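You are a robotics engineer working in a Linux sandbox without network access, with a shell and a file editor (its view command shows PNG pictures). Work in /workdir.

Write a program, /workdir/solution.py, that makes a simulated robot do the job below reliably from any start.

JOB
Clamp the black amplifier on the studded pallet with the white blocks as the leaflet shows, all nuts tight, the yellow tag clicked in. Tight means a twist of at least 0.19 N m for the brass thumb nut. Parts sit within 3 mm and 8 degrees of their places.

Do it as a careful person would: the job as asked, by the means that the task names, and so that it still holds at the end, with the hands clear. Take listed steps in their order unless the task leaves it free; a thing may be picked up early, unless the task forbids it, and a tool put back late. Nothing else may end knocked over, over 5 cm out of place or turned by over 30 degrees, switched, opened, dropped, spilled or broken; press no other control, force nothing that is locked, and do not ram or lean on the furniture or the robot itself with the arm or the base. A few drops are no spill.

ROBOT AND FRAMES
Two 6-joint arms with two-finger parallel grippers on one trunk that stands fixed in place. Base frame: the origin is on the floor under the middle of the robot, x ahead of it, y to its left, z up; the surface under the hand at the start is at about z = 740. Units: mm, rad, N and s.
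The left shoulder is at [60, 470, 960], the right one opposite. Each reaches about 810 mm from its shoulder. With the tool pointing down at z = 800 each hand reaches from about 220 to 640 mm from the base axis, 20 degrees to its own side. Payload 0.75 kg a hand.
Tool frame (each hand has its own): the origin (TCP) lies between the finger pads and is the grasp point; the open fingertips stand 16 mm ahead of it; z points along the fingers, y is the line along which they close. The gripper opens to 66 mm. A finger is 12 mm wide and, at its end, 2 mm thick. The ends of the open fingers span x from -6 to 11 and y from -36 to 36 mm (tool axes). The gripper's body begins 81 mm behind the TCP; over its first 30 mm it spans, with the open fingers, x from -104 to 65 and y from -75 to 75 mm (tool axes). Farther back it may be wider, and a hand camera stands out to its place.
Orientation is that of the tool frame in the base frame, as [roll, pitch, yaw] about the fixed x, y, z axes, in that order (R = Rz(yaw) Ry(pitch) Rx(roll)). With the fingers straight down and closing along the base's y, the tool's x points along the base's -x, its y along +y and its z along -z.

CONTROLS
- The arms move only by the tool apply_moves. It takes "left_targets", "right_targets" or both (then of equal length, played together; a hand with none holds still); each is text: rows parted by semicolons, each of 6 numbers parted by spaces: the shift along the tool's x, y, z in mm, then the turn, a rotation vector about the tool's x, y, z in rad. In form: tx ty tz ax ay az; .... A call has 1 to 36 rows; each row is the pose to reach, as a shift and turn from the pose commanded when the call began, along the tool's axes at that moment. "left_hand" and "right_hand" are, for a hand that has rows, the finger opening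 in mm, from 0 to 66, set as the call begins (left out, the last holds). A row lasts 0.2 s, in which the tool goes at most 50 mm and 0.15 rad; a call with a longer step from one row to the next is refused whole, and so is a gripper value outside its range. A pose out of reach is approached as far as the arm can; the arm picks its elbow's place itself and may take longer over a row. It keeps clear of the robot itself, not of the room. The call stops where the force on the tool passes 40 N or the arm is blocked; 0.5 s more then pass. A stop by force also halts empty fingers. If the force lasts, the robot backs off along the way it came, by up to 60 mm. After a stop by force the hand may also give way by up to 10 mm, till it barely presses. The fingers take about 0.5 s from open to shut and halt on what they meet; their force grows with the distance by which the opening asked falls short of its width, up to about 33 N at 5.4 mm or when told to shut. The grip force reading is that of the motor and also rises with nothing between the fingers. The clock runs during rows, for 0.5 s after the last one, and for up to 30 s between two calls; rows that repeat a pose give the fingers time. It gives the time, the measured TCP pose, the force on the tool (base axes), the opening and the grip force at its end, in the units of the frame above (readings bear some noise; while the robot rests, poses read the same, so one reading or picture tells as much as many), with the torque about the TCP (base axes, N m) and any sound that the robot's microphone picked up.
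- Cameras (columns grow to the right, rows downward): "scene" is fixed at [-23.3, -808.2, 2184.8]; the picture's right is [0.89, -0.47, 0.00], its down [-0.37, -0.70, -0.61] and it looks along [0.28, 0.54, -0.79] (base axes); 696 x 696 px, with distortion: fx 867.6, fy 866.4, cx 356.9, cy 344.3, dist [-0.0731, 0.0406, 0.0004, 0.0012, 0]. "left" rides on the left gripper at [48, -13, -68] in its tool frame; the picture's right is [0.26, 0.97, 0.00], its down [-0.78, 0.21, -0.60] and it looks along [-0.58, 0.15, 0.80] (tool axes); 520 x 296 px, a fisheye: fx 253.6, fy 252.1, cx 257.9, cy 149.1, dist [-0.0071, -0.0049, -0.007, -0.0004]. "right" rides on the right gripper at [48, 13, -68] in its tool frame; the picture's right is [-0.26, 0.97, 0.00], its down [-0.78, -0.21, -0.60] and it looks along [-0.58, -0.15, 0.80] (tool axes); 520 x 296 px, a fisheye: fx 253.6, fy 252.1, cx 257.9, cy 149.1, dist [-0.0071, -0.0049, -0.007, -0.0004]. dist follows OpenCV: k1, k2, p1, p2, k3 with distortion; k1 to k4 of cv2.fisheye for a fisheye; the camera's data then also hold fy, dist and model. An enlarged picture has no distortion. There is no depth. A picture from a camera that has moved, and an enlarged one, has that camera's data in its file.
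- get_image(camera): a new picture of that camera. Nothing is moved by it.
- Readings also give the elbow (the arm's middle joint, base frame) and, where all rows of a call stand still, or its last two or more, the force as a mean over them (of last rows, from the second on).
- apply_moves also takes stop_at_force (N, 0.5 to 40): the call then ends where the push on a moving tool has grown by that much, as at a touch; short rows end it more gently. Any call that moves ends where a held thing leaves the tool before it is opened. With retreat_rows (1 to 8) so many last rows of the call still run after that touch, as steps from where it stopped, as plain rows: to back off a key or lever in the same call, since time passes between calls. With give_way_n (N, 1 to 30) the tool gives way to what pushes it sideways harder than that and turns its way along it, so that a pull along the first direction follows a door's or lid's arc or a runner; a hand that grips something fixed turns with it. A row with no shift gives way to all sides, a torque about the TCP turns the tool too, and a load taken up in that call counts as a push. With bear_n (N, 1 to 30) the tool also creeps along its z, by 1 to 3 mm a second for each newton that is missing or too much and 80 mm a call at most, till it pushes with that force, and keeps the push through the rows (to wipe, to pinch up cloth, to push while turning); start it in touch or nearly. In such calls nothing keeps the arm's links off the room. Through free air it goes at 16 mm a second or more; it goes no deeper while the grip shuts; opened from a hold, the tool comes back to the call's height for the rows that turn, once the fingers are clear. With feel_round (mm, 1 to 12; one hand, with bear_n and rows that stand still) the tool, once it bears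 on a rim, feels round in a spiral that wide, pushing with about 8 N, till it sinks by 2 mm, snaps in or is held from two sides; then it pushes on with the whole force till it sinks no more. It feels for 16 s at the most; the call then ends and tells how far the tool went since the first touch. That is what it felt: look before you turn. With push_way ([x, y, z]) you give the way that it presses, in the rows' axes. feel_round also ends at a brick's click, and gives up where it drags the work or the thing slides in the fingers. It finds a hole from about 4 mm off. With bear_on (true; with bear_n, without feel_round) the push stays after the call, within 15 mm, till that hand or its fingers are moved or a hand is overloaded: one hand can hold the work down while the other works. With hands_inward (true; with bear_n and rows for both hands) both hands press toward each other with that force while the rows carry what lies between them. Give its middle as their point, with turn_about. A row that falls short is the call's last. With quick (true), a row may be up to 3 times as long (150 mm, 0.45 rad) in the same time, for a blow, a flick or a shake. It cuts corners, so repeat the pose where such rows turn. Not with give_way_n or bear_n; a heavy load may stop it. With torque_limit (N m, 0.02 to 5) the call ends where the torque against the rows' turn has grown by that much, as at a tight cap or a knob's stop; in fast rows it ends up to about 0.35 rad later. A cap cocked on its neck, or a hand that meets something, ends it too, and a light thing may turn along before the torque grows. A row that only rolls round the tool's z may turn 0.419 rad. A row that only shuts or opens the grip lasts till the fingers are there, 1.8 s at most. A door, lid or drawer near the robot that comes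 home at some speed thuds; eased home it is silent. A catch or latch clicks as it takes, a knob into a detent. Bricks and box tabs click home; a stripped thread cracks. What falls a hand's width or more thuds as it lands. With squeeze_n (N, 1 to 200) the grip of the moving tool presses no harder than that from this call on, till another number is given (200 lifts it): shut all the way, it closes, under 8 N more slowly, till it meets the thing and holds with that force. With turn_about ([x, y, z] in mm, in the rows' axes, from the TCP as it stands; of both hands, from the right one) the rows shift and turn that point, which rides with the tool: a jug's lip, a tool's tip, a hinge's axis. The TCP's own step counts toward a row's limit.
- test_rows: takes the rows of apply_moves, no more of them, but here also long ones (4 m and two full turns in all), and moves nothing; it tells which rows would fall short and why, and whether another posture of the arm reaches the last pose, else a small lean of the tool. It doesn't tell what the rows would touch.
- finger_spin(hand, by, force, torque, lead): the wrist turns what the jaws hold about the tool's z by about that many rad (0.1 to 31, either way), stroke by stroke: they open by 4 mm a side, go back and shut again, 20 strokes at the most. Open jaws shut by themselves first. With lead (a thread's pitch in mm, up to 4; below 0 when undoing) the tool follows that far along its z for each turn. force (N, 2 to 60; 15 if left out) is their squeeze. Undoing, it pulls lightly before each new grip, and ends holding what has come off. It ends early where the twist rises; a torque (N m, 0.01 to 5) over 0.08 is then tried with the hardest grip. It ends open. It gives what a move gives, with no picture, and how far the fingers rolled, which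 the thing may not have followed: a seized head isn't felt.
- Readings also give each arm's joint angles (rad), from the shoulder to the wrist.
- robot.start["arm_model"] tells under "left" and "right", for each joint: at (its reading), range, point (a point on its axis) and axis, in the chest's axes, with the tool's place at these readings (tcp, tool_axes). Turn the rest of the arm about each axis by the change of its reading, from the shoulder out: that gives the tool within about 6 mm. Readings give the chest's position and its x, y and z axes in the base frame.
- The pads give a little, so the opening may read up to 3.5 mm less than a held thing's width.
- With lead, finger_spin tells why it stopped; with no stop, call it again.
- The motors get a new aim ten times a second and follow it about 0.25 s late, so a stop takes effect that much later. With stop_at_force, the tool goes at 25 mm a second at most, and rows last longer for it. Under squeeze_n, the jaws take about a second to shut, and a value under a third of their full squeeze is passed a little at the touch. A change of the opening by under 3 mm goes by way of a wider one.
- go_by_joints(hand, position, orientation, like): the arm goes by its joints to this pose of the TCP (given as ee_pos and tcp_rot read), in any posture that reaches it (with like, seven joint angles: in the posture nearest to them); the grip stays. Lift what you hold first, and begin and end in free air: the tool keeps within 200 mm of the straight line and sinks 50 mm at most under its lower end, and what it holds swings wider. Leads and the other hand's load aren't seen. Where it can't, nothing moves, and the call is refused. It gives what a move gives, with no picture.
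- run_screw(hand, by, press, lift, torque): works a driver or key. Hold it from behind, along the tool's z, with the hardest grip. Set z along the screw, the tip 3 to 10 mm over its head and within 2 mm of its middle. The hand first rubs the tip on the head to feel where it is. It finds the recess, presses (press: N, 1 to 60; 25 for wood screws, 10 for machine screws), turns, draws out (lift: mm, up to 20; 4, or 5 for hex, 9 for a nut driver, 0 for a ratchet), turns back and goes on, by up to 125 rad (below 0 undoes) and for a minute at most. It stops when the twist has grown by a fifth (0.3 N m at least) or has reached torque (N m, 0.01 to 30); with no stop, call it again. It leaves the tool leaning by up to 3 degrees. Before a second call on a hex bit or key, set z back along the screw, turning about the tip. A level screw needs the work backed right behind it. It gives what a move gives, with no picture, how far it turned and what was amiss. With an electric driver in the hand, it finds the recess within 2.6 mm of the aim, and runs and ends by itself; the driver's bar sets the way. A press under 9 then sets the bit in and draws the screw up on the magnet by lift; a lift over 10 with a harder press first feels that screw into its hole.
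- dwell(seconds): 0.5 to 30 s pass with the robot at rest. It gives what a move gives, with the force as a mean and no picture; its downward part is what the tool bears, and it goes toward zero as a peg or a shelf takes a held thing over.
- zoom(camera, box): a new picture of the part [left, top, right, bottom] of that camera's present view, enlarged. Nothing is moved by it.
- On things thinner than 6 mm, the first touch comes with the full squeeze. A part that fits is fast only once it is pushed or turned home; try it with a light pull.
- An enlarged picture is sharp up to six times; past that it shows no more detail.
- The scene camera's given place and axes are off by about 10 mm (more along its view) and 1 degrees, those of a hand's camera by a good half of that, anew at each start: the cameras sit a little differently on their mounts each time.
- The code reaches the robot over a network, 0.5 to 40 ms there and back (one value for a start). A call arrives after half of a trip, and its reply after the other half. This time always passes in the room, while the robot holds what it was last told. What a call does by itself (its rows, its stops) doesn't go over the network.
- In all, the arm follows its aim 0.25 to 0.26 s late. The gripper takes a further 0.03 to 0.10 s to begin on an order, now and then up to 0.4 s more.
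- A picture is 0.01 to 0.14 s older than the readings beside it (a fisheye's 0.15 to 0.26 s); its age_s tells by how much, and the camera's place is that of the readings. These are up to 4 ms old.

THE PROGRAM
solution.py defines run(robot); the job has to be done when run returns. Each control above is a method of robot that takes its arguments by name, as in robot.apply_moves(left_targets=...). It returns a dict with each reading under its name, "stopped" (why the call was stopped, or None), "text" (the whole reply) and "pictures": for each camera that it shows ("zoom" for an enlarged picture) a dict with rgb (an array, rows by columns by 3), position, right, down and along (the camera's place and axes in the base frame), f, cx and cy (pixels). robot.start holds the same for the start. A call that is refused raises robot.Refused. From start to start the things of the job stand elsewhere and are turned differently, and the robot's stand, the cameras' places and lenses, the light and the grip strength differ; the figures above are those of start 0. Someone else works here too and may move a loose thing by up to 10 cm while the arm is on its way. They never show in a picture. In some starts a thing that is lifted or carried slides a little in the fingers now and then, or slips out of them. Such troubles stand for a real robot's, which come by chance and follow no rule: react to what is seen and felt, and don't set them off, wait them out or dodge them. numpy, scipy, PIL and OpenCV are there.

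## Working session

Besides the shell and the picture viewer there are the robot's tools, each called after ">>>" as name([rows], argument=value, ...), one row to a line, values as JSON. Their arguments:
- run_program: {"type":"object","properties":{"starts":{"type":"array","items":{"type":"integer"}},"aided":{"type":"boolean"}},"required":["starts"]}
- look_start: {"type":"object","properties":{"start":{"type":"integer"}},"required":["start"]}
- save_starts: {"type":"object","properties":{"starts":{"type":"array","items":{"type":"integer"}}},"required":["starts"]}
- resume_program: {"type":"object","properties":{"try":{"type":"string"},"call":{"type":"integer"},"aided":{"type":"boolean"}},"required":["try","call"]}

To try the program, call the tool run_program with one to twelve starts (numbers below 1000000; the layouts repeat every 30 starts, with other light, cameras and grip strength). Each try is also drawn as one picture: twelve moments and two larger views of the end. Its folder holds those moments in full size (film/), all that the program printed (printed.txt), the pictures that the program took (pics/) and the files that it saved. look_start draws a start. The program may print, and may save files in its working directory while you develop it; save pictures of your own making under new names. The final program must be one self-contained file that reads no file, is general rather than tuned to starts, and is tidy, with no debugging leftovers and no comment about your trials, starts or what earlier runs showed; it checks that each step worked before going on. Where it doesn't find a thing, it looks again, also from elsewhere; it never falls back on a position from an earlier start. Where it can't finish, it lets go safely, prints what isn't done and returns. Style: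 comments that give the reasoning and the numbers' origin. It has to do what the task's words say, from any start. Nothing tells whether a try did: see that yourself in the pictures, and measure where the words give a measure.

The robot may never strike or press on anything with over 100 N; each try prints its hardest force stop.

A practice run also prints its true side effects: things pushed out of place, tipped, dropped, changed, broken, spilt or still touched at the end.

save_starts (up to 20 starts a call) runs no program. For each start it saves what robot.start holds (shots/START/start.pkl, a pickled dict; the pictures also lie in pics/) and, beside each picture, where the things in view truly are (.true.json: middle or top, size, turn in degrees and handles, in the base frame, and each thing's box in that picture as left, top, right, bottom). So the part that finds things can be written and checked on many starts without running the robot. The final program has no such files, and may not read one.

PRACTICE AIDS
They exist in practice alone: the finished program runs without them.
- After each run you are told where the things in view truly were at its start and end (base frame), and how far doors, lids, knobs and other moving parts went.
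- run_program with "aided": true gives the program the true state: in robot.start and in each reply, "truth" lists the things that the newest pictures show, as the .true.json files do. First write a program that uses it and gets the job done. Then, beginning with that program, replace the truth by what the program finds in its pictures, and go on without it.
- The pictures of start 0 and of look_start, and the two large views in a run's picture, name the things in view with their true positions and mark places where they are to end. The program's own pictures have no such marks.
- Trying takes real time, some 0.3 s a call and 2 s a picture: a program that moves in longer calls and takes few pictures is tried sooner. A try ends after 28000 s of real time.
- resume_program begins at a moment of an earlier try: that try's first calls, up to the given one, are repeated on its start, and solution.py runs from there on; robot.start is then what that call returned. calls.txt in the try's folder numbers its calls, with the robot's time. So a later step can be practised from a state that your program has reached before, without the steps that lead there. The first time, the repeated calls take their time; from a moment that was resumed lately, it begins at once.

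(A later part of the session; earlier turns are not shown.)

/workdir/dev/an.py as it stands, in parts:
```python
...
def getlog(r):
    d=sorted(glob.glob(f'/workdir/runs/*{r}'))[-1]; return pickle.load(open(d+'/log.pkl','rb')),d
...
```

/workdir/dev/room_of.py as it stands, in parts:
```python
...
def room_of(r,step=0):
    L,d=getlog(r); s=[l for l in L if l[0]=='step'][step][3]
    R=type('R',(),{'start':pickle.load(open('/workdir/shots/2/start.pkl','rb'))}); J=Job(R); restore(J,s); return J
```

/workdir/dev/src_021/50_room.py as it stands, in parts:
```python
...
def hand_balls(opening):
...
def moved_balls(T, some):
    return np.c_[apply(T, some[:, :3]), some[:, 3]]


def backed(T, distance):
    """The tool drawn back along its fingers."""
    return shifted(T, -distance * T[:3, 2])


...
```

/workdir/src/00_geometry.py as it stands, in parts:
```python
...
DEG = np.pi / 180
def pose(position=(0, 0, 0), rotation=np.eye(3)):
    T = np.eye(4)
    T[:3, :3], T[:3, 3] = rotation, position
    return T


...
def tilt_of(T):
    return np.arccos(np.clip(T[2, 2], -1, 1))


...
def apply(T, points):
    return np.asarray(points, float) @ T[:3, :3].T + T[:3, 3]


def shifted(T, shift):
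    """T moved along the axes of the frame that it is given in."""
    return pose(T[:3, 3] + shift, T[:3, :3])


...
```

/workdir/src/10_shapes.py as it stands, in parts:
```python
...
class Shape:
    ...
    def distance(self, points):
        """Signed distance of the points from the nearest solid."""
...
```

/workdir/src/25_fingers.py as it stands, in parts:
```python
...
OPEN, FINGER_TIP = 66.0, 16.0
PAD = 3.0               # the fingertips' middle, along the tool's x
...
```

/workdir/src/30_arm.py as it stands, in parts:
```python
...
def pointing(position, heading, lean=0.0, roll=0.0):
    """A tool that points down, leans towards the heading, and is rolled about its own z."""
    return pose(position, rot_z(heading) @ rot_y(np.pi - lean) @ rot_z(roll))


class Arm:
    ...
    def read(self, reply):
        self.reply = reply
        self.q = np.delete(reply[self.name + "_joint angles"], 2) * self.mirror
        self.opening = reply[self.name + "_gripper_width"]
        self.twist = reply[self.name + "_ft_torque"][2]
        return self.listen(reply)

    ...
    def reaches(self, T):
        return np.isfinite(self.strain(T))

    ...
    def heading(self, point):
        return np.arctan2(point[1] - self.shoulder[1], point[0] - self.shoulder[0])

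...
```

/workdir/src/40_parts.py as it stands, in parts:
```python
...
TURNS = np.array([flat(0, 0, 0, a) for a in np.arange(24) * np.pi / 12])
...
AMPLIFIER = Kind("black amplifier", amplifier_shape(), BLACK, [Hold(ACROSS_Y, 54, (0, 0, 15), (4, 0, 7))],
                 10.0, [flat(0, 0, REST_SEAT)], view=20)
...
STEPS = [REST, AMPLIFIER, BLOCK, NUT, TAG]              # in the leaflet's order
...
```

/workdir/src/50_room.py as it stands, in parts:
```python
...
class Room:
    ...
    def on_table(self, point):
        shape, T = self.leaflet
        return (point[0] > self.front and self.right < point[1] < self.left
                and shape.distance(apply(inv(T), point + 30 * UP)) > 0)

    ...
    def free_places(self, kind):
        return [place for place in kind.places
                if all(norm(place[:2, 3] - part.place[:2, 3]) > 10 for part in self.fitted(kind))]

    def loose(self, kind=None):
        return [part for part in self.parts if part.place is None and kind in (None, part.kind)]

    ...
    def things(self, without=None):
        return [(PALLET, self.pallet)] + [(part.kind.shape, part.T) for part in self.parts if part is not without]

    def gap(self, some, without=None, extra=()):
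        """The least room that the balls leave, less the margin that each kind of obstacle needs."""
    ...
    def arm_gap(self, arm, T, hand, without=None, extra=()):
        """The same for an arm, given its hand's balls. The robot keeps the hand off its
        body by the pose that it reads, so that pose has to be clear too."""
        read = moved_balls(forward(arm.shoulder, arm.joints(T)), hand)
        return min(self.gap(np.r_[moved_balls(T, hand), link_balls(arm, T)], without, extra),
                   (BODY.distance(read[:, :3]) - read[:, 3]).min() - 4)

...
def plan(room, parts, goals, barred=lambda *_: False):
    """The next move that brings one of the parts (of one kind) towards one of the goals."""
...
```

```bash
cd /workdir; cat src/30_arm.py src/00_geometry.py
```

```text
# ---------------------------------------------------------------------------
# An arm: its geometry, its hidden errors, and moving it in spite of friction.
# ---------------------------------------------------------------------------

# Link lengths and the elbow's offset angle, from robot.start["arm_model"].
UPPER_ARM, FOREARM, HAND, BEND = 305.86, 300.0, 199.75, 0.196
# The joints' ranges less a margin. The elbow is kept from stretching fully
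# and the wrist from lining up with the forearm, where control gets poor.
JOINT_LOW = np.array([-2.9, -1.7, BEND + 0.26, -2.0, 0.25, -2.9])
JOINT_HIGH = np.array([2.9, 1.19, 2.9, 2.0, 2.1, 2.9])
# How far each joint's aim must lead before friction lets it move (measured).
DEAD_BAND = np.array([5, 12, 7, 1, 1, 5]) * 1e-3
# The joints' stiffness in N mm per rad (measured by pressing on the pallet).
STIFFNESS = np.array([165, 165, 110, 16, 16, 15]) * 1e3


class Trouble(Exception):
    """A step didn't go as it should have."""


def forward(shoulder, q):
    base = rot_z(q[0])
    upper, fore = base @ rot_y(q[1] + BEND), base @ rot_y(q[1] + q[2])
    R = fore @ rot_z(q[3]) @ rot_y(q[4]) @ rot_z(q[5])
    return pose(shoulder + UPPER_ARM * upper[:, 2] + FOREARM * fore[:, 2] + HAND * R[:, 2], R)


def inverse(shoulder, T):
    """The elbow-up joints for one pose or many; out of reach, the elbow comes out straight."""
    x, y, z = np.moveaxis(T[..., :3, 3] - HAND * T[..., :3, 2] - shoulder, -1, 0)
    span, turn, slope = np.sqrt(x * x + y * y + z * z), np.arctan2(y, x), np.arctan2(np.hypot(x, y), z)
    near, far = (np.arccos(np.minimum(1, (a * a + span * span - b * b) / (2 * a * span)))
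                 for a, b in ((UPPER_ARM, FOREARM), (FOREARM, UPPER_ARM)))
    c, s, cp, sp = (v[..., None] for v in (np.cos(turn), np.sin(turn), np.cos(slope + far), np.sin(slope + far)))
    out, side, up = c * T[..., 0, :3] + s * T[..., 1, :3], c * T[..., 1, :3] - s * T[..., 0, :3], T[..., 2, :3]
    under, along = cp * out - sp * up, sp * out + cp * up               # the tool's axes, seen by the forearm
    return np.stack([turn, slope - near - BEND, near + far + BEND, np.arctan2(side[..., 2], under[..., 2]),
                     np.arccos(np.clip(along[..., 2], -1, 1)), np.arctan2(along[..., 1], -along[..., 0])], -1)


def pointing(position, heading, lean=0.0, roll=0.0):
    """A tool that points down, leans towards the heading, and is rolled about its own z."""
    return pose(position, rot_z(heading) @ rot_y(np.pi - lean) @ rot_z(roll))


class Arm:
    """Poses given to and by an arm are true ones: its known errors are taken out."""

    def __init__(self, robot, name, sounds):
        self.robot, self.name, self.sounds = robot, name, sounds        # both arms share the microphone
        self.side = 1 if name == "left" else -1
        self.shoulder = np.array([60.0, 470.0 * self.side, 960.0])
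        # Six joint offsets, then the step by which the camera is off its mount.
        self.errors = np.zeros(12)
        self.mount = pose((47.55, -12.6 * self.side, -67.6), Rotation.from_euler(
            "ZXZ", (-90 - 14.83 * self.side, 36.64, 180), degrees=True).as_matrix())
        self.mirror = np.array([-self.side, 1, 1, -self.side, 1, -self.side])
        self.read(robot.start)
        self.aim, self.aim_known = self.q.copy(), False
        self.green = None                                   # the table's colour in its camera
        self.load, self.hold = None, None                   # the part it holds, and its pose in the tool
        self.taken_at = None                                # where the tool took that part

    def read(self, reply):
        self.reply = reply
        self.q = np.delete(reply[self.name + "_joint angles"], 2) * self.mirror
        self.opening = reply[self.name + "_gripper_width"]
        self.twist = reply[self.name + "_ft_torque"][2]
        return self.listen(reply)

    def listen(self, reply):
        self.sounds += re.findall("snap|click|pop", reply["text"])
        return reply

    def tool(self, q=None, errors=None):
        errors = self.errors if errors is None else errors
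        return forward(self.shoulder, (self.q if q is None else q) + errors[:6])

    def eye(self, errors=None):
        """The camera's pose in the tool's frame."""
        return self.mount @ motion((self.errors if errors is None else errors)[6:])

    def joints(self, T):
        return wrap(inverse(self.shoulder, T) - self.errors[:6])

    def strain(self, T):
        """How awkward tool poses are: 0 when easy, about 1 when poor, infinite out of reach."""
        q = self.joints(T)
        elbow = q[..., 2] + min(self.errors[2], 0)
        fits = (q > JOINT_LOW).all(-1) & (q < JOINT_HIGH).all(-1) & (elbow > JOINT_LOW[2])
        lean = np.arccos(np.clip(-T[..., 2, 2], -1, 1))
        stretch = 10 * np.maximum(0.75 - elbow, 0) ** 2 + 400 * np.maximum(q[..., 1] - 1.15, 0) ** 2
        return np.where(fits, (lean / 0.8) ** 2 + stretch + 0.3 * (q[..., 5] / 2.9) ** 4 + 0.1 * q[..., 3] ** 2, np.inf)

    def reaches(self, T):
        return np.isfinite(self.strain(T))

    def nearest(self, T):
        """T, drawn towards the shoulder as far as it takes to reach it."""
        inward = -rot_z(self.heading(T[:3, 3] - HAND * T[:3, 2]))[:, 0]
        return next((shifted(T, d * inward) for d in range(0, 200, 2) if self.reaches(shifted(T, d * inward))), T)

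    def heading(self, point):
        return np.arctan2(point[1] - self.shoulder[1], point[0] - self.shoulder[0])

    def radius(self, point):
        return norm(np.asarray(point)[:2] - self.shoulder[:2])

    def sag(self, q):
        """How far the soft joints hang below their aim (measured; it grows with the reach)."""
        radius = self.radius(forward(self.shoulder, q)[:3, 3])
        return np.array([0, 0.042, 0.016, 0, 0, 0]) * radius * 1e-3

    def play(self, aims, opening=None, **options):
        """Send rows that take the joints' aims through the given values."""
        for first in range(0, len(aims), 36):
            part = aims[first:first + 36]
            back = inv(forward(self.shoulder, self.aim))
            rows = [" ".join(f"{v:.5f}" for v in step_of(back @ forward(self.shoulder, q))) for q in part]
            arguments = {self.name + "_targets": ";".join(rows), **options}
            if opening is not None:
                arguments[self.name + "_hand"] = float(np.clip(opening, 0, OPEN))
            reply = self.read(self.robot.apply_moves(**arguments))
            self.aim = part[-1]
            log("play", self.name, self.aim, self.q, options, {k: v for k, v in reply.items() if k not in ("pictures", "truth")})
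            if reply["stopped"] or "bear_n" in options or "out of reach" in reply["text"]:
                self.lose_aim("torque_limit" in options)
                if reply["stopped"] and not options.keys() & {"bear_n", "torque_limit"}:
                    raise Trouble(f"the {self.name} arm was stopped: {reply['stopped']}")
                break
        return reply

    def lose_aim(self, leans):
        """The robot has changed its aim by itself: to where the joints are, so that the arm
        leans on what it holds, or, after a push, to where it barely presses."""
        self.aim, self.aim_known = self.q - (0 if leans else self.sag(self.q)), False

    def set_aim(self):
        """Rows are relative, so a lost aim is set anew, in free air, by an absolute move."""
        if not self.aim_known:
            T = forward(self.shoulder, self.aim)
            try:
                self.read(self.robot.go_by_joints(
                    hand=self.name, position=T[:3, 3].tolist(),
                    orientation=Rotation.from_matrix(T[:3, :3]).as_euler("xyz").tolist(),
                    like=np.insert(self.aim * self.mirror, 2, 0).tolist()))
                self.aim_known = True
            except self.robot.Refused:
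                pass

    def line(self, start, end, step):
        """Aims along a straight line; the joints lead the turn, so it keeps to their ranges."""
        a, b = forward(self.shoulder, start), forward(self.shoulder, end)
        turn = abs(end - start)
        count = int(max(norm(b[:3, 3] - a[:3, 3]) / step, turn[:5].max() / 0.1,
                        (turn[3:].sum() + turn[0] + abs((end - start)[1:3].sum())) / 0.115)) + 1
        aims = []
        for s in np.arange(1, count) / count:
            between = start + s * (end - start)
            T = pose(a[:3, 3] + s * (b[:3, 3] - a[:3, 3]), forward(self.shoulder, between)[:3, :3])
            q = inverse(self.shoulder, T)
            aims.append(q if q[2] > BEND + 0.1 and abs(q - between).max() < 1 else between)
        return aims + [end]

    def go(self, *poses, step=32.0, rest=1, **options):
        """Go through the poses. Each joint's aim leads it by what its friction takes."""
        path = [self.q]
        for T in poses:                                     # a corner is given twice, or it would be cut
            path += path[1:][-1:] + self.line(path[-1], self.joints(T), step)
        lead = np.clip(self.aim + self.sag(self.q) - self.q, -0.8 * DEAD_BAND, 0.8 * DEAD_BAND)
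        aims = []
        for before, q in zip(path, path[1:]):
            lead = np.clip(lead + 12 * (q - before), -0.8 * DEAD_BAND, 0.8 * DEAD_BAND)
            aims.append(q - self.sag(q) + lead)
        return self.play(self.line(self.aim, aims[0], 48) + aims[1:] + aims[-1:] * rest, **options)

    def miss(self, T):
        """How far the tool is from T, as a step in the base's axes."""
        now = self.tool()
        return np.r_[T[:3, 3] - now[:3, 3], Rotation.from_matrix(T[:3, :3] @ now[:3, :3].T).as_rotvec()]

    def settle(self, T, within=0.8, tries=4):
        """Come to T closely: each joint that is off gets an aim just past its dead band."""
        q = self.joints(T)
        for _ in range(tries):
            miss = self.miss(T)
            if norm(miss[:2]) < within and abs(miss[2]) < 2 * within and norm(miss[3:]) < 0.012:
                break
            off = q - self.q
            lead = q - self.sag(q) + 0.8 * DEAD_BAND * np.sign(off)
            further = self.aim + 0.7 * off
            aim = np.where(off > 0, np.maximum(lead, further), np.minimum(lead, further))
            aim = np.where(abs(off) > np.array([0.6, 0.6, 0.8, 1.5, 1.5, 3]) * 1e-3, aim, self.aim)
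            self.play(self.line(self.aim, aim, 30) + [aim] * 2)

    def relax(self):
        """Take the aim back to where the tool is, so that it won't jump when it is let go."""
        self.go(self.tool())

    def press(self, force):
        """Press down from where the tool is. Aiming lower would also push sideways, as the
        joints differ in stiffness, so each joint leads by what its own torque needs."""
        levers = [forward(self.shoulder, self.q + step)[2, 3] - forward(self.shoulder, self.q)[2, 3]
                  for step in 1e-5 * np.eye(6)]
        return self.play([self.q - self.sag(self.q) - force * np.array(levers) / 1e-5 / STIFFNESS] * 3)

    def roll(self, angle, step=0.4, rest=1, **options):
        """Turn the wrist's last joint alone to this angle."""
        angles = np.linspace(self.aim[5], angle, int(abs(angle - self.aim[5]) / step) + 2)[1:]
        return self.play([np.r_[self.aim[:5], a] for a in (*angles, *[angle] * rest)], **options)

    def grip(self, opening):
        return self.play([self.aim] * 4, opening)

    def look(self, box=None, masked=True):
        """A picture, or an enlarged part of it, with the fingers masked out."""
        if box is None:
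            reply = self.robot.get_image(camera=self.name)
        else:
            reply = self.robot.zoom(camera=self.name, box=box)
        picture = Picture(self.listen(reply)["pictures"][self.name if box is None else "zoom"], self.green)
        log("look", self.name, self.q, self.errors, self.opening, reply["pictures"][self.name if box is None else "zoom"], self.green, reply.get("truth"))
        picture.pose = self.tool() @ self.eye()
        if masked:
            Fingers(self.opening).mask(picture, self.eye())
        return picture


import collections
import functools
import itertools
import re

import cv2
import numpy as np
from numpy.linalg import inv, norm
from scipy.spatial import ConvexHull
from scipy.spatial.transform import Rotation

# ---------------------------------------------------------------------------
# Rigid motions. Poses are 4 x 4 matrices; lengths are in mm, angles in rad.
# ---------------------------------------------------------------------------

DEG = np.pi / 180


def pose(position=(0, 0, 0), rotation=np.eye(3)):
    T = np.eye(4)
    T[:3, :3], T[:3, 3] = rotation, position
    return T


def rot_x(a):
    c, s = np.cos(a), np.sin(a)
    return np.array([[1, 0, 0], [0, c, -s], [0, s, c]])


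def rot_y(a):
    c, s = np.cos(a), np.sin(a)
    return np.array([[c, 0, s], [0, 1, 0], [-s, 0, c]])


def rot_z(a):
    c, s = np.cos(a), np.sin(a)
    return np.array([[c, -s, 0], [s, c, 0], [0, 0, 1]])


def flat(x, y, z, yaw=0.0):
    """The pose of something that stands level."""
    return pose((x, y, z), rot_z(yaw))


def yaw_of(T):
    return np.arctan2(T[1, 0], T[0, 0])


def tilt_of(T):
    return np.arccos(np.clip(T[2, 2], -1, 1))


def wrap(a):
    return (a + np.pi) % (2 * np.pi) - np.pi


def motion(step):
    """The pose made of a shift and a rotation vector (six numbers)."""
    return pose(step[:3], cv2.Rodrigues(np.array(step[3:], float))[0])


def step_of(T):
    """The inverse of motion()."""
    return np.r_[T[:3, 3], Rotation.from_matrix(T[:3, :3]).as_rotvec()]


def apply(T, points):
    return np.asarray(points, float) @ T[:3, :3].T + T[:3, 3]


def shifted(T, shift):
    """T moved along the axes of the frame that it is given in."""
    return pose(T[:3, 3] + shift, T[:3, :3])


def lifted(T, height):
    return shifted(T, (0, 0, height))


def adjoint(T):
    """Carries a small step from the frame T to the frame that T is given in."""
    R, p = T[:3, :3], T[:3, 3]
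    return np.block([[R, np.cross(p, R.T).T], [np.zeros((3, 3)), R]])


def spread(mm, degrees):
    """Covariance of a step from its standard deviations (one or three each)."""
    return np.diag(np.r_[np.ones(3) * mm, np.ones(3) * DEG * degrees] ** 2)


def carried(T, covariance):
    A = adjoint(T)
    return A @ covariance @ A.T
```

```bash
cd /workdir; cat dev/room_of.py dev/resume.py dev/exp_drag.py dev/exp_drop.py dev/mksn.py dev/main.py dev/debug.py dev/ed.py; cat src/10_shapes.py | sed -n 1,400p | grep -n "def \|^[A-Z_]* *=" 
```

```text
from an import *
exec(open('resume.py').read())
def room_of(r,step=0):
    L,d=getlog(r); s=[l for l in L if l[0]=='step'][step][3]
    R=type('R',(),{'start':pickle.load(open('/workdir/shots/2/start.pkl','rb'))}); J=Job(R); restore(J,s); return J
def restore(job, s):
    room=job.room
    for a,e,g in zip(job.arms,s['errors'],s['green']): a.errors,a.green=np.array(e),np.array(g)
    room.table=s['table']; room.set_table(*s['edges']); room.set_leaflet(np.eye(4)); room.leaflet=(room.leaflet[0],np.array(s['leaflet']))
    room.parts=[]
    for p in s['parts']:
        part=Part([k for k in STEPS if k.name.endswith(p[0])][0],np.array(p[1]),None if p[2] is None else np.array(p[2]))
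        if part.kind in (NUT,TAG): part.done=part.seated=p[3]
        room.parts.append(part)
    room.set_pallet(np.array(s['pallet'])); job.home=np.array(s['home'])
def run(robot):
    try: experiment(robot)
    finally: dump()
def experiment(robot):
    name,job=restored(robot); room,hands=job.room,job.hands
    for _ in range(7):
        if job.reach(room.pallet)<=STEADY_REACH: break
        log("step",job.arms[0].reply["clock"],job.arms[1].reply["clock"],snapshot(job))
        job.move=None; before=room.pallet
        if job.attempt(job.step) is None: job.attempt(job.recover)
        print((room.pallet-before)[:2,3].round(1),(wrap(yaw_of(room.pallet)-yaw_of(job.home))/DEG).round(1),job.reach(room.pallet).round())
    for a in job.arms: hands.park(a)
# practice only: let go of one part of each kind somewhere on its way, to exercise the recovery
_move=Hands.move; _DROPPED=set(); _RNG=[]
def _dropping(self,arm,goal,opening):
    rng=_RNG[0]
    if arm.load and arm.load.kind.name not in _DROPPED and rng.random()<{REST:.4,AMPLIFIER:.3,BLOCK:.3,NUT:.4,TAG:.7}[arm.load.kind]:
        _DROPPED.add(arm.load.kind.name); arm.set_aim()
        poses=route(self.room,arm,goal,round(arm.opening)); pts=[arm.tool()]+poses
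        cand=[(i,q) for i in range(len(poses)) for q in arm.line(arm.joints(pts[i]),arm.joints(pts[i+1]),25)]
        i,q=cand[rng.integers(len(cand))]
        arm.go(*poses[:i],arm.tool(q),rest=0)
        arm.grip(min(66,arm.opening+8))
        raise Trouble(f'test drop {arm.load.kind.name} {arm.tool()[:3,3].round()}')
    _move(self,arm,goal,opening)
Hands.move=_dropping
_run=run
def run(robot):
    _RNG.append(np.random.default_rng(int(abs(robot.start['left_ee_pos'][0])*10)))
    try: _run(_Counting(robot))
    finally: dump()
from an import *
def lit(x):
    if isinstance(x,np.ndarray): return np.round(x,6).tolist()
    if isinstance(x,(list,tuple)): return [lit(y) for y in x]
    if isinstance(x,dict): return {k:lit(v) for k,v in x.items()}
    if isinstance(x,np.generic): return x.item()
    return x
out={}
for a in sys.argv[1:]:
    r,_,n=a.partition(':'); L,d=getlog(r)
    s=[l for l in L if l[0]=='step'][int(n or 0)][3]
    p=[l for l in L if l[0]=='look'][0][5]
    out[r]=lit(s)
    out[r]['key']=lit(list([l for l in L if l[0]=='play'][0][5]['right_ee_pos']))
print('SN=',out)
print('''def mine(robot):
    p=robot.start["pictures"]["left"]
    return min(SN.items(),key=lambda kv: norm(np.array(kv[1]["key"])-robot.start["right_ee_pos"]))
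def restored(robot,fresh=True):
    name,s=mine(robot); job=Job(_Counting(robot)); restore(job,s); print(name)
    if fresh:
        for arm in job.arms:
            arm.set_aim(); arm.go(shifted(arm.tool(), (min(0, 230 - arm.tool()[0, 3]), 0, 0)), parking(arm), opening=OPEN)
    return name,job
''')
_run=run
def run(robot):
    try: _run(_Counting(robot))
    finally: dump()
import pickle as _pickle
LOG=[]
def log(*a): LOG.append(a)
def dump(): _pickle.dump(LOG,open('log.pkl','wb'))
def snapshot(job):
    r=job.room
    return dict(errors=[a.errors for a in job.arms],green=[a.green for a in job.arms],table=r.table,pallet=r.pallet,edges=(r.front,r.right,r.left),leaflet=r.leaflet[1],home=job.home,
        parts=[(p.kind.name,p.T,p.place,p.done) for p in r.parts],ncall=NCALL[0])
NCALL=[0]


class _Counting:
    def __init__(s,r): s._r=r
    def __getattr__(s,k):
        v=getattr(s._r,k)
        if k in('start','Refused'): return v
        def f(**kw):
            NCALL[0]+=1; return v(**kw)
        return f
def sub(f,a,b):
    f='/workdir/src/'+f; s=open(f).read(); assert s.count(a)==1,(f,a,s.count(a)); open(f,'w').write(s.replace(a,b))
def between(f,a,b,new):
    """replace from the start of a up to (not including) b"""
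    f='/workdir/src/'+f; s=open(f).read(); assert s.count(a)==1,(f,a,s.count(a)); i=s.index(a); j=s.index(b,i+1) if b else len(s); open(f,'w').write(s[:i]+new+s[j:])
6:UP = np.array([0.0, 0.0, 1.0])
15:    def __init__(self, boxes=(), cylinders=(), outline=(LIGHT, 1), pitch=2.0):
26:    def _add(self, points, first, second, mark, sign=None):
35:    def line(self, a, b, first, second, mark=0):
40:    def circle(self, centre, radius, face=UP, mark=0, sign=None, arc=(0, 2 * np.pi)):
47:    def rectangle(self, x0, x1, y0, y1, z, mark, sides=(0, 1, 2, 3)):
53:    def box_edges(self, box, top_only=False):
65:    def distance(self, points):
79:    def hides(self, points, eye, grow=-0.15):
97:    def edges(self, eye):
130:PLATE = 12.0                                    # the pallet's top above the table
131:STUDS = [(x, y) for x in (42.0, -42.0) for y in (49.3, -49.3)]
133:PINS = [(x, y) for x in (66.0, -66.0) for y in (16.0, -16.0)]
134:RING = (108.0, -78.0)
137:LABEL = [(x, y, AMP_TOP + 0.7) for x in (13.9, 70.6) for y in (-22.8, 22.8)]
140:def pallet_shape():
157:def stud_shape():
164:def rest_shape():
175:def amplifier_shape():
184:def block_shape():
195:def nut_shape():
206:def tag_shape():
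```

```bash
cd /workdir; sed -n 105,215p src/10_shapes.py; cat src/25_fingers.py
```

```text
        crease = front1 & front2
        keep = np.where(mark != 0, facing1 > 0.15, np.where(crease, np.minimum(facing1, facing2) > 0.1, front1 | front2))
        inward = np.where(front1[:, None], -second, -first)
        channel = np.where((mark != 0) | crease, LIGHT, self.outline[0])
        # Which side is the lighter one isn't known at a crease, nor where the thing lies before itself.
        before_itself = self.hides(point - 0.5 * inward, point - 300 * view)
        sign = np.where(mark != 0, np.where(abs(mark) == 1, mark, 0), np.where(crease | before_itself, 0, sign))
        rows = [np.c_[point, np.cross(first, second), inward, channel, sign][keep]]
        for x, y, r, low, high, side_channel, side_sign in self.sides:
            towards = eye[:2] - (x, y)
            heights = np.linspace(low, high, max(3, int((high - low) / min(self.pitch, 2))))
            for s in (1, -1):
                a = np.arctan2(towards[1], towards[0]) + s * np.arccos(min(1, r / norm(towards)))
                row = [x + r * np.cos(a), y + r * np.sin(a), 0, 0, 0, 1, -np.cos(a), -np.sin(a), 0,
                       side_channel, side_sign]
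                rows.append(np.tile(row, (len(heights), 1)))
                rows[-1][:, 2] = heights
        rows = np.vstack(rows)
        return rows[~self.hides(rows[:, :3], eye)]


# All sizes below were measured in enlarged pictures of the things. A part's frame
# lies in the middle of its underside; the pallet's lies in the middle of its top
# face, with x towards its tab.

PLATE = 12.0                                    # the pallet's top above the table
STUDS = [(x, y) for x in (42.0, -42.0) for y in (49.3, -49.3)]
STUD_TOP, PIN_TOP, RING_TOP = 32.0, 8.0, 6.0
PINS = [(x, y) for x in (66.0, -66.0) for y in (16.0, -16.0)]
RING = (108.0, -78.0)
BLOCK_HOLE, BLOCK_TOP, NUT_TOP, TAG_TOP = -5.55, 17.5, 28.2, 16.0
REST_SEAT, AMP_TOP = 8.35, 26.7
LABEL = [(x, y, AMP_TOP + 0.7) for x in (13.9, 70.6) for y in (-22.8, 22.8)]


def pallet_shape():
    shape = Shape([[(-140, -137, -PLATE), (140, 137, 0)], [(139, -13.8, -PLATE), (153.5, 18.1, 0)]],
                  [(x, y, 3, 0, STUD_TOP) for x, y in STUDS] + [(x, y, 3, 0, PIN_TOP) for x, y in PINS]
                  + [(*RING, 17, 0, RING_TOP)], pitch=5.0)
    for box in shape.boxes:
        shape.box_edges(box, top_only=True)
    shape.rectangle(-138, 150, 1.45, 2.95, 0, -1, sides=(0, 2))         # the scribed line
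    for y in (117.5, -117.5):                                           # the hand slots
        shape.rectangle(-54, 50, y - 8.9, y + 8.9, 0, -1, sides=(0, 2))
        shape.rectangle(-59, 50, y - 4, y + 4, 0, -1, sides=(3,))
        shape.circle((50, y, 0), 8.9, mark=-1, arc=(-1.5, 1.5))
    shape.circle((*RING, RING_TOP), 17, sign=-1)                        # the ring is grey
    shape.circle((*RING, 0.4), 17, face=-UP, sign=-1)
    shape.sides = [(x, y, 3, 3, STUD_TOP - 2, LIGHT, -1) for x, y in STUDS]
    return shape


def stud_shape():
    shape = Shape(cylinders=[(0, 0, 3, 0, STUD_TOP)])
    shape.circle((0, 0, STUD_TOP), 3)
    shape.circle((0, 0, 0), 3, face=-UP)
    return shape


def rest_shape():
    shape = Shape([[(-16, -36, 0), (16, 36, REST_SEAT)], [(7.9, -36, 0), (16, 36, 18.15)],
                   [(-1.6, -36, 0), (16, -27.9, 18.15)], [(-1.6, 27.9, 0), (16, 36, 18.15)]],
                  outline=(YELLOW, -1))
    for box in shape.boxes:
        shape.box_edges(box)
    for y, (z, face) in itertools.product((16, -16), ((REST_SEAT, UP), (0, -UP))):
        shape.circle((-2, y, z), 3.4, face, mark=2 if face[2] < 0 else -1)
    return shape


def amplifier_shape():
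    shape = Shape([[(-75.2, -26.9, 0), (75.2, 26.9, AMP_TOP)], [(-64.4, -42.25, 0), (64.4, 42.25, 1.9)]],
                  outline=(LIGHT, -1), pitch=3.0)
    for box in shape.boxes:
        shape.box_edges(box)
    shape.rectangle(LABEL[0][0], LABEL[3][0], LABEL[0][1], *LABEL[3][1:], mark=1)
    return shape


def block_shape():
    shape = Shape([[(-21.1, -13.1, 0), (21.1, 1, BLOCK_TOP)], [(-21.1, -13.1, 12.8), (21.1, 13.1, BLOCK_TOP)]],
                  outline=(LIGHT, 0), pitch=1.5)
    for box in shape.boxes:
        shape.box_edges(box)
    for z, face in ((BLOCK_TOP, UP), (0, -UP)):
        shape.circle((0, BLOCK_HOLE, z), 3.15, face, mark=-1)           # the bore
        shape.circle((0, BLOCK_HOLE, z), 5.1, face, mark=2)             # its shiny sleeve
    return shape


def nut_shape():
    shape = Shape(cylinders=[(0, 0, 12, 19.35, NUT_TOP), (0, 0, 5.9, 0, 20)], outline=(YELLOW, 1), pitch=1.5)
    shape.circle((0, 0, NUT_TOP), 12)
    shape.circle((0, 0, 19.35), 12, face=-UP)
    shape.circle((0, 0, 0), 5.9, face=-UP)
    shape.circle((0, 0, NUT_TOP), 3.07, mark=-1)
    shape.circle((0, 0, 0), 3.07, face=-UP, mark=-1)
    shape.sides = [(0, 0, 12, 20.5, 27, YELLOW, 1), (0, 0, 5.9, 1, 18.5, YELLOW, 1)]
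    return shape


def tag_shape():
    shape = Shape(cylinders=[(0, 0, 13, 0.7, 15.3), (0, 0, 12.3, 0, TAG_TOP)], outline=(YELLOW, 1), pitch=1.5)
    shape.circle((0, 0, 15.4), 12.9)
    shape.circle((0, 0, 0.7), 13, face=-UP)
    shape.circle((0, 0, TAG_TOP), 7.5, mark=-1)                         # the printed ring
    shape.circle((0, 0, TAG_TOP), 6.0, mark=1)
    shape.sides = [(0, 0, 13, 2, 14, YELLOW, 1)]
    return shape


# ---------------------------------------------------------------------------
# The hand's shape.
# ---------------------------------------------------------------------------

OPEN, FINGER_TIP = 66.0, 16.0
PAD = 3.0               # the fingertips' middle, along the tool's x


class Fingers:
    """Both fingers at an opening, in the tool's frame (measured in the hand's pictures).

    Each is a wedge: 9.8 mm wide and 2 mm thick at its tip, and growing from there.
    """

    def __init__(self, opening):
        self.inner = opening / 2 + 0.1

    def section(self, back):
        """Low and high x, inner and outer |y| at so many mm behind the tip."""
        return -1.9 - 0.355 * back, 7.9 + 0.2 * back, self.inner + 0.1 * back, self.inner + 2.06 + 0.437 * back

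    def edges(self, eye):
        """Their outline, in the form of Shape.edges."""
        rows = []
        for s in (1, -1):
            def corner(back, i, j):
                section = self.section(back)
                return np.array([section[i], s * section[j], FINGER_TIP - back])
            for a, b, inward in ((corner(0, 0, 2) + (1.5, 0, 0), corner(0, 1, 2) - (1.5, 0, 0), (0, 0, -1)),
                                 (corner(2, 0, 2), corner(45, 0, 2), (1, 0, 0)),
                                 (corner(2, 1, 3), corner(30, 1, 3), (0, -s, 0))):
                rows += [[*point, *(b - a) / norm(b - a), *inward, LIGHT, -1] for point in np.linspace(a, b, 14)]
        return np.array(rows)

    def mask(self, picture, eye):
        """Strike the fingers and their knuckles from the picture's open part."""
        for s in (1, -1):
            for backs in zip(range(0, 70, 10), range(10, 80, 10)):
                corners = []
                for back in backs:
                    x0, x1, y0, y1 = self.section(back)
                    knuckle = np.clip(back - 30, 0, 14)
                    corners += [(x, s * y, FINGER_TIP + 0.5 - back) for x in np.linspace(x0 - 0.6, x1 + 0.6, 3)
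                                for y in np.linspace(y0 - 0.6, y1 + 0.6 + 1.6 * knuckle, 4)]
                points = apply(inv(eye), corners)
                points[:, 2] = np.maximum(points[:, 2], 5)
                cv2.fillConvexPoly(picture.open, cv2.convexHull(picture.project(points).astype(np.int32)), 0)


def balls(low, high, radius=16.0):
    """Balls (x, y, z, radius) that fill a box and stand some mm out of it."""
    low, high = np.array(low) + 8, np.array(high) - 8
    lines = [np.linspace(a, b, int((b - a) / 20) + 2) for a, b in zip(low, high)]
    return [(*centre, radius) for centre in itertools.product(*lines)]


# The gripper behind its fingers, as seen in the scene camera: rail, motor, the
# bracket on one side, the camera on the other, and the wrist.
GRIPPER = np.array(balls((-28, -77, -103), (25, 77, -68)) + balls((-45, -35, -135), (20, 35, -100))
                   + [(x, y, z, 18) for x, z in np.linspace((-45, -103), (-105, -135), 5) for y in (12, -12)]
                   + [(48, y, -68, 14) for y in (13, -13)] + [(0, 0, z, 40) for z in (-150, -175, -200)])


@functools.lru_cache
def hand_balls(opening):
    fingers = []
    for back in (0, 3, 6, 10, 14, 19, 24, 30, 37, 45, 54, 64):
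        x0, x1, y0, y1 = Fingers(opening).section(back)
        fingers += [(x, s * y, FINGER_TIP - back, 0.06 * back) for x in np.linspace(x0, x1, 3 + back // 12)
                    for y in np.linspace(y0, y1 + (6 if back > 40 else 0), 2 + back // 25) for s in (1, -1)]
    return np.vstack([fingers, GRIPPER])


def moved_balls(T, some):
    return np.c_[apply(T, some[:, :3]), some[:, 3]]


def backed(T, distance):
    """The tool drawn back along its fingers."""
    return shifted(T, -distance * T[:3, 2])
```

```bash
cd /workdir/dev; cat > /tmp/e.py <<'EOF'
from ed import *
s=open('/workdir/src/50_room.py').read().rstrip('\n')+'''


# A part that no grasp gets at is pushed with the shut fingertips to where one does.
Push = collections.namedtuple("Push", "part arm start shift")


def pushes(room, part, shift):
    """The ways to push a part by a shift, the hand as upright as may be."""
    hand, middle, points = hand_balls(0), part.middle(), apply(part.T, part.kind.points)
    upper = np.pad(points[points[:, 2] > points[:, 2].min() + 2], ((0, 0), (0, 1)))
    if not room.on_table(middle + shift * (1 + 2 * part.kind.radius / norm(shift))) or min(
            room.gap(moved_balls(pose(s * shift), upper), part) for s in (0.3, 0.65, 1)) < 0:
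        return
    heights = points[:, 2].min() + 5, points[:, 2].max() - 4
    for lean, arm, height, roll in itertools.product((0, 0.3, 0.6, 0.85), room.arms, heights, (0, 1.57, -1.57)):
        T = pointing((*middle[:2], height), arm.heading(middle), lean, roll) @ pose((-PAD, 0, -FINGER_TIP))
        while (part.kind.shape.distance(apply(inv(part.T) @ T, hand[:, :3])) - hand[:, 3]).min() < 3:
            T = shifted(T, -shift / norm(shift))
        poses = [backed(T, 55), backed(T, 25), backed(T, 10), T, shifted(T, 0.5 * shift), shifted(T, shift)]
        if arm.reaches(np.array(poses)).all() and all(room.arm_gap(arm, U, hand, part) > 1.5 for U in poses):
            yield Push(part, arm, T, shift)


def helpful_push(room, parts, goals):
    for length, part, turn in itertools.product((25, 50), parts, TURNS[::2]):
        push, T = next(pushes(room, part, length * turn[:3, 0]), None), part.T
        if push:
            part.T = shifted(T, 0.8 * push.shift)
            move, part.T = plan(room, [part], goals), T
            if move:
                return push
    return None


'''
open('/workdir/src/50_room.py','w').write(s)
EOF
PYTHONPATH=. python /tmp/e.py; cat > /tmp/d.py <<'EOF'
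from room_of import *
import time
for r,step in (('029_start155',12),('029_start163',-2),('029_start174',26),('029_start160',6)):
    J=room_of(r,step); room=J.room
    kind=next(k for k in STEPS if room.free_places(k))
    parts=room.loose(kind); goals=[room.pallet@p for p in room.free_places(kind)]
    t=time.time(); m=plan(room,parts,goals); print(r,kind.name,len(parts),'plan',m is not None,round(time.time()-t,1))
    for part in parts:
        print('  at',part.middle().round(),'tilt',round(tilt_of(part.T)/DEG))
        for L in (25,50):
            print('   ',L,[ (i*30,p.arm.name[0],round(np.arccos(-p.start[2,2])/DEG),round(apply(p.start,(PAD,0,FINGER_TIP))[2]-room.table)) for i,turn in enumerate(TURNS[::2]) for p in [next(pushes(room,part,L*turn[:3,0]),None)] if p])
    t=time.time(); p=helpful_push(room,parts,goals); print('  push',p and (p.arm.name,p.shift.round(),p.start[:3,3].round()),round(time.time()-t,1))
EOF
PYTHONPATH=.:$PYTHONPATH timeout 500 python /tmp/d.py
```

```text
029_start155 white block 1 plan False 8.9
  at [356. 119. 761.] tilt 0
    25 []
    50 []
  push None 2.6Traceback (most recent call last):
  File "/tmp/d.py", line 7, in <module>
    t=time.time(); m=plan(room,parts,goals); print(r,kind.name,len(parts),'plan',m is not None,round(time.time()-t,1))
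                     ~~~~^^^^^^^^^^^^^^^^^^
  File "/workdir/src/50_room.py", line 242, in plan
    kind = parts[0].kind
           ~~~~~^^^
IndexError: list index out of range
```

```bash
cd /workdir/dev; cat > /tmp/d.py <<'EOF'
from room_of import *
def top(room,c,size=400,mm=0.5):
    xs=(np.arange(size)-size/2)*mm
    X,Y=np.meshgrid(-xs+c[0],-xs+c[1],indexing='ij')
    img=np.zeros((size,size,3),np.uint8); img[:]=(60,110,60)
    cols={'b':(200,120,40),'w':(240,240,240),'t':(40,160,200),'y':(0,230,250)}
    for z in np.arange(room.table+1,room.table+60,1.5):
        P=np.c_[X.ravel(),Y.ravel(),np.full(size*size,z)]
        for (shape,T),col in zip(room.things(),[(170,170,170)]+[(30,30,30) if p.kind is AMPLIFIER else cols[p.kind.name[0]] for p in room.parts]):
            if norm(T[:2,3]-c[:2])>shape.extent+150: continue
            m=shape.distance(apply(inv(T),P))<0
            img.reshape(-1,3)[m]=np.array(col)*(0.6+0.4*(z-room.table)/50).clip(0,1)
    return img
ims=[]
for r,step in (('029_start155',12),('029_start163',-2),('029_start174',26),('029_start160',6)):
    L,d=getlog(r); n=-1
    for l in L:
        if l[0]=='step': n+=1
        if l[0]=='trouble' and 'no way' in l[1]: break
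    J=room_of(r,n); room=J.room
    kind=[k for k in STEPS if k.name in l[1]][0]
    part=room.loose(kind)[0]
    print(r,n,l[1],[p.middle().round() for p in room.loose(kind)])
    ims.append(top(room,part.middle()))
cv2.imwrite('a.png',np.hstack(ims))
EOF
PYTHONPATH=.:$PYTHONPATH timeout 500 python /tmp/d.py
```

```text
029_start155 12 no way is found to move a white block [array([356., 119., 761.])]
029_start163 24 no way is found to move a thumb nut [array([318.,  29., 764.])]
029_start174 26 no way is found to move a yellow tag [array([ 424., -153.,  752.])]
029_start160 6 no way is found to move a blue rest [array([584.,  70., 749.])]
```

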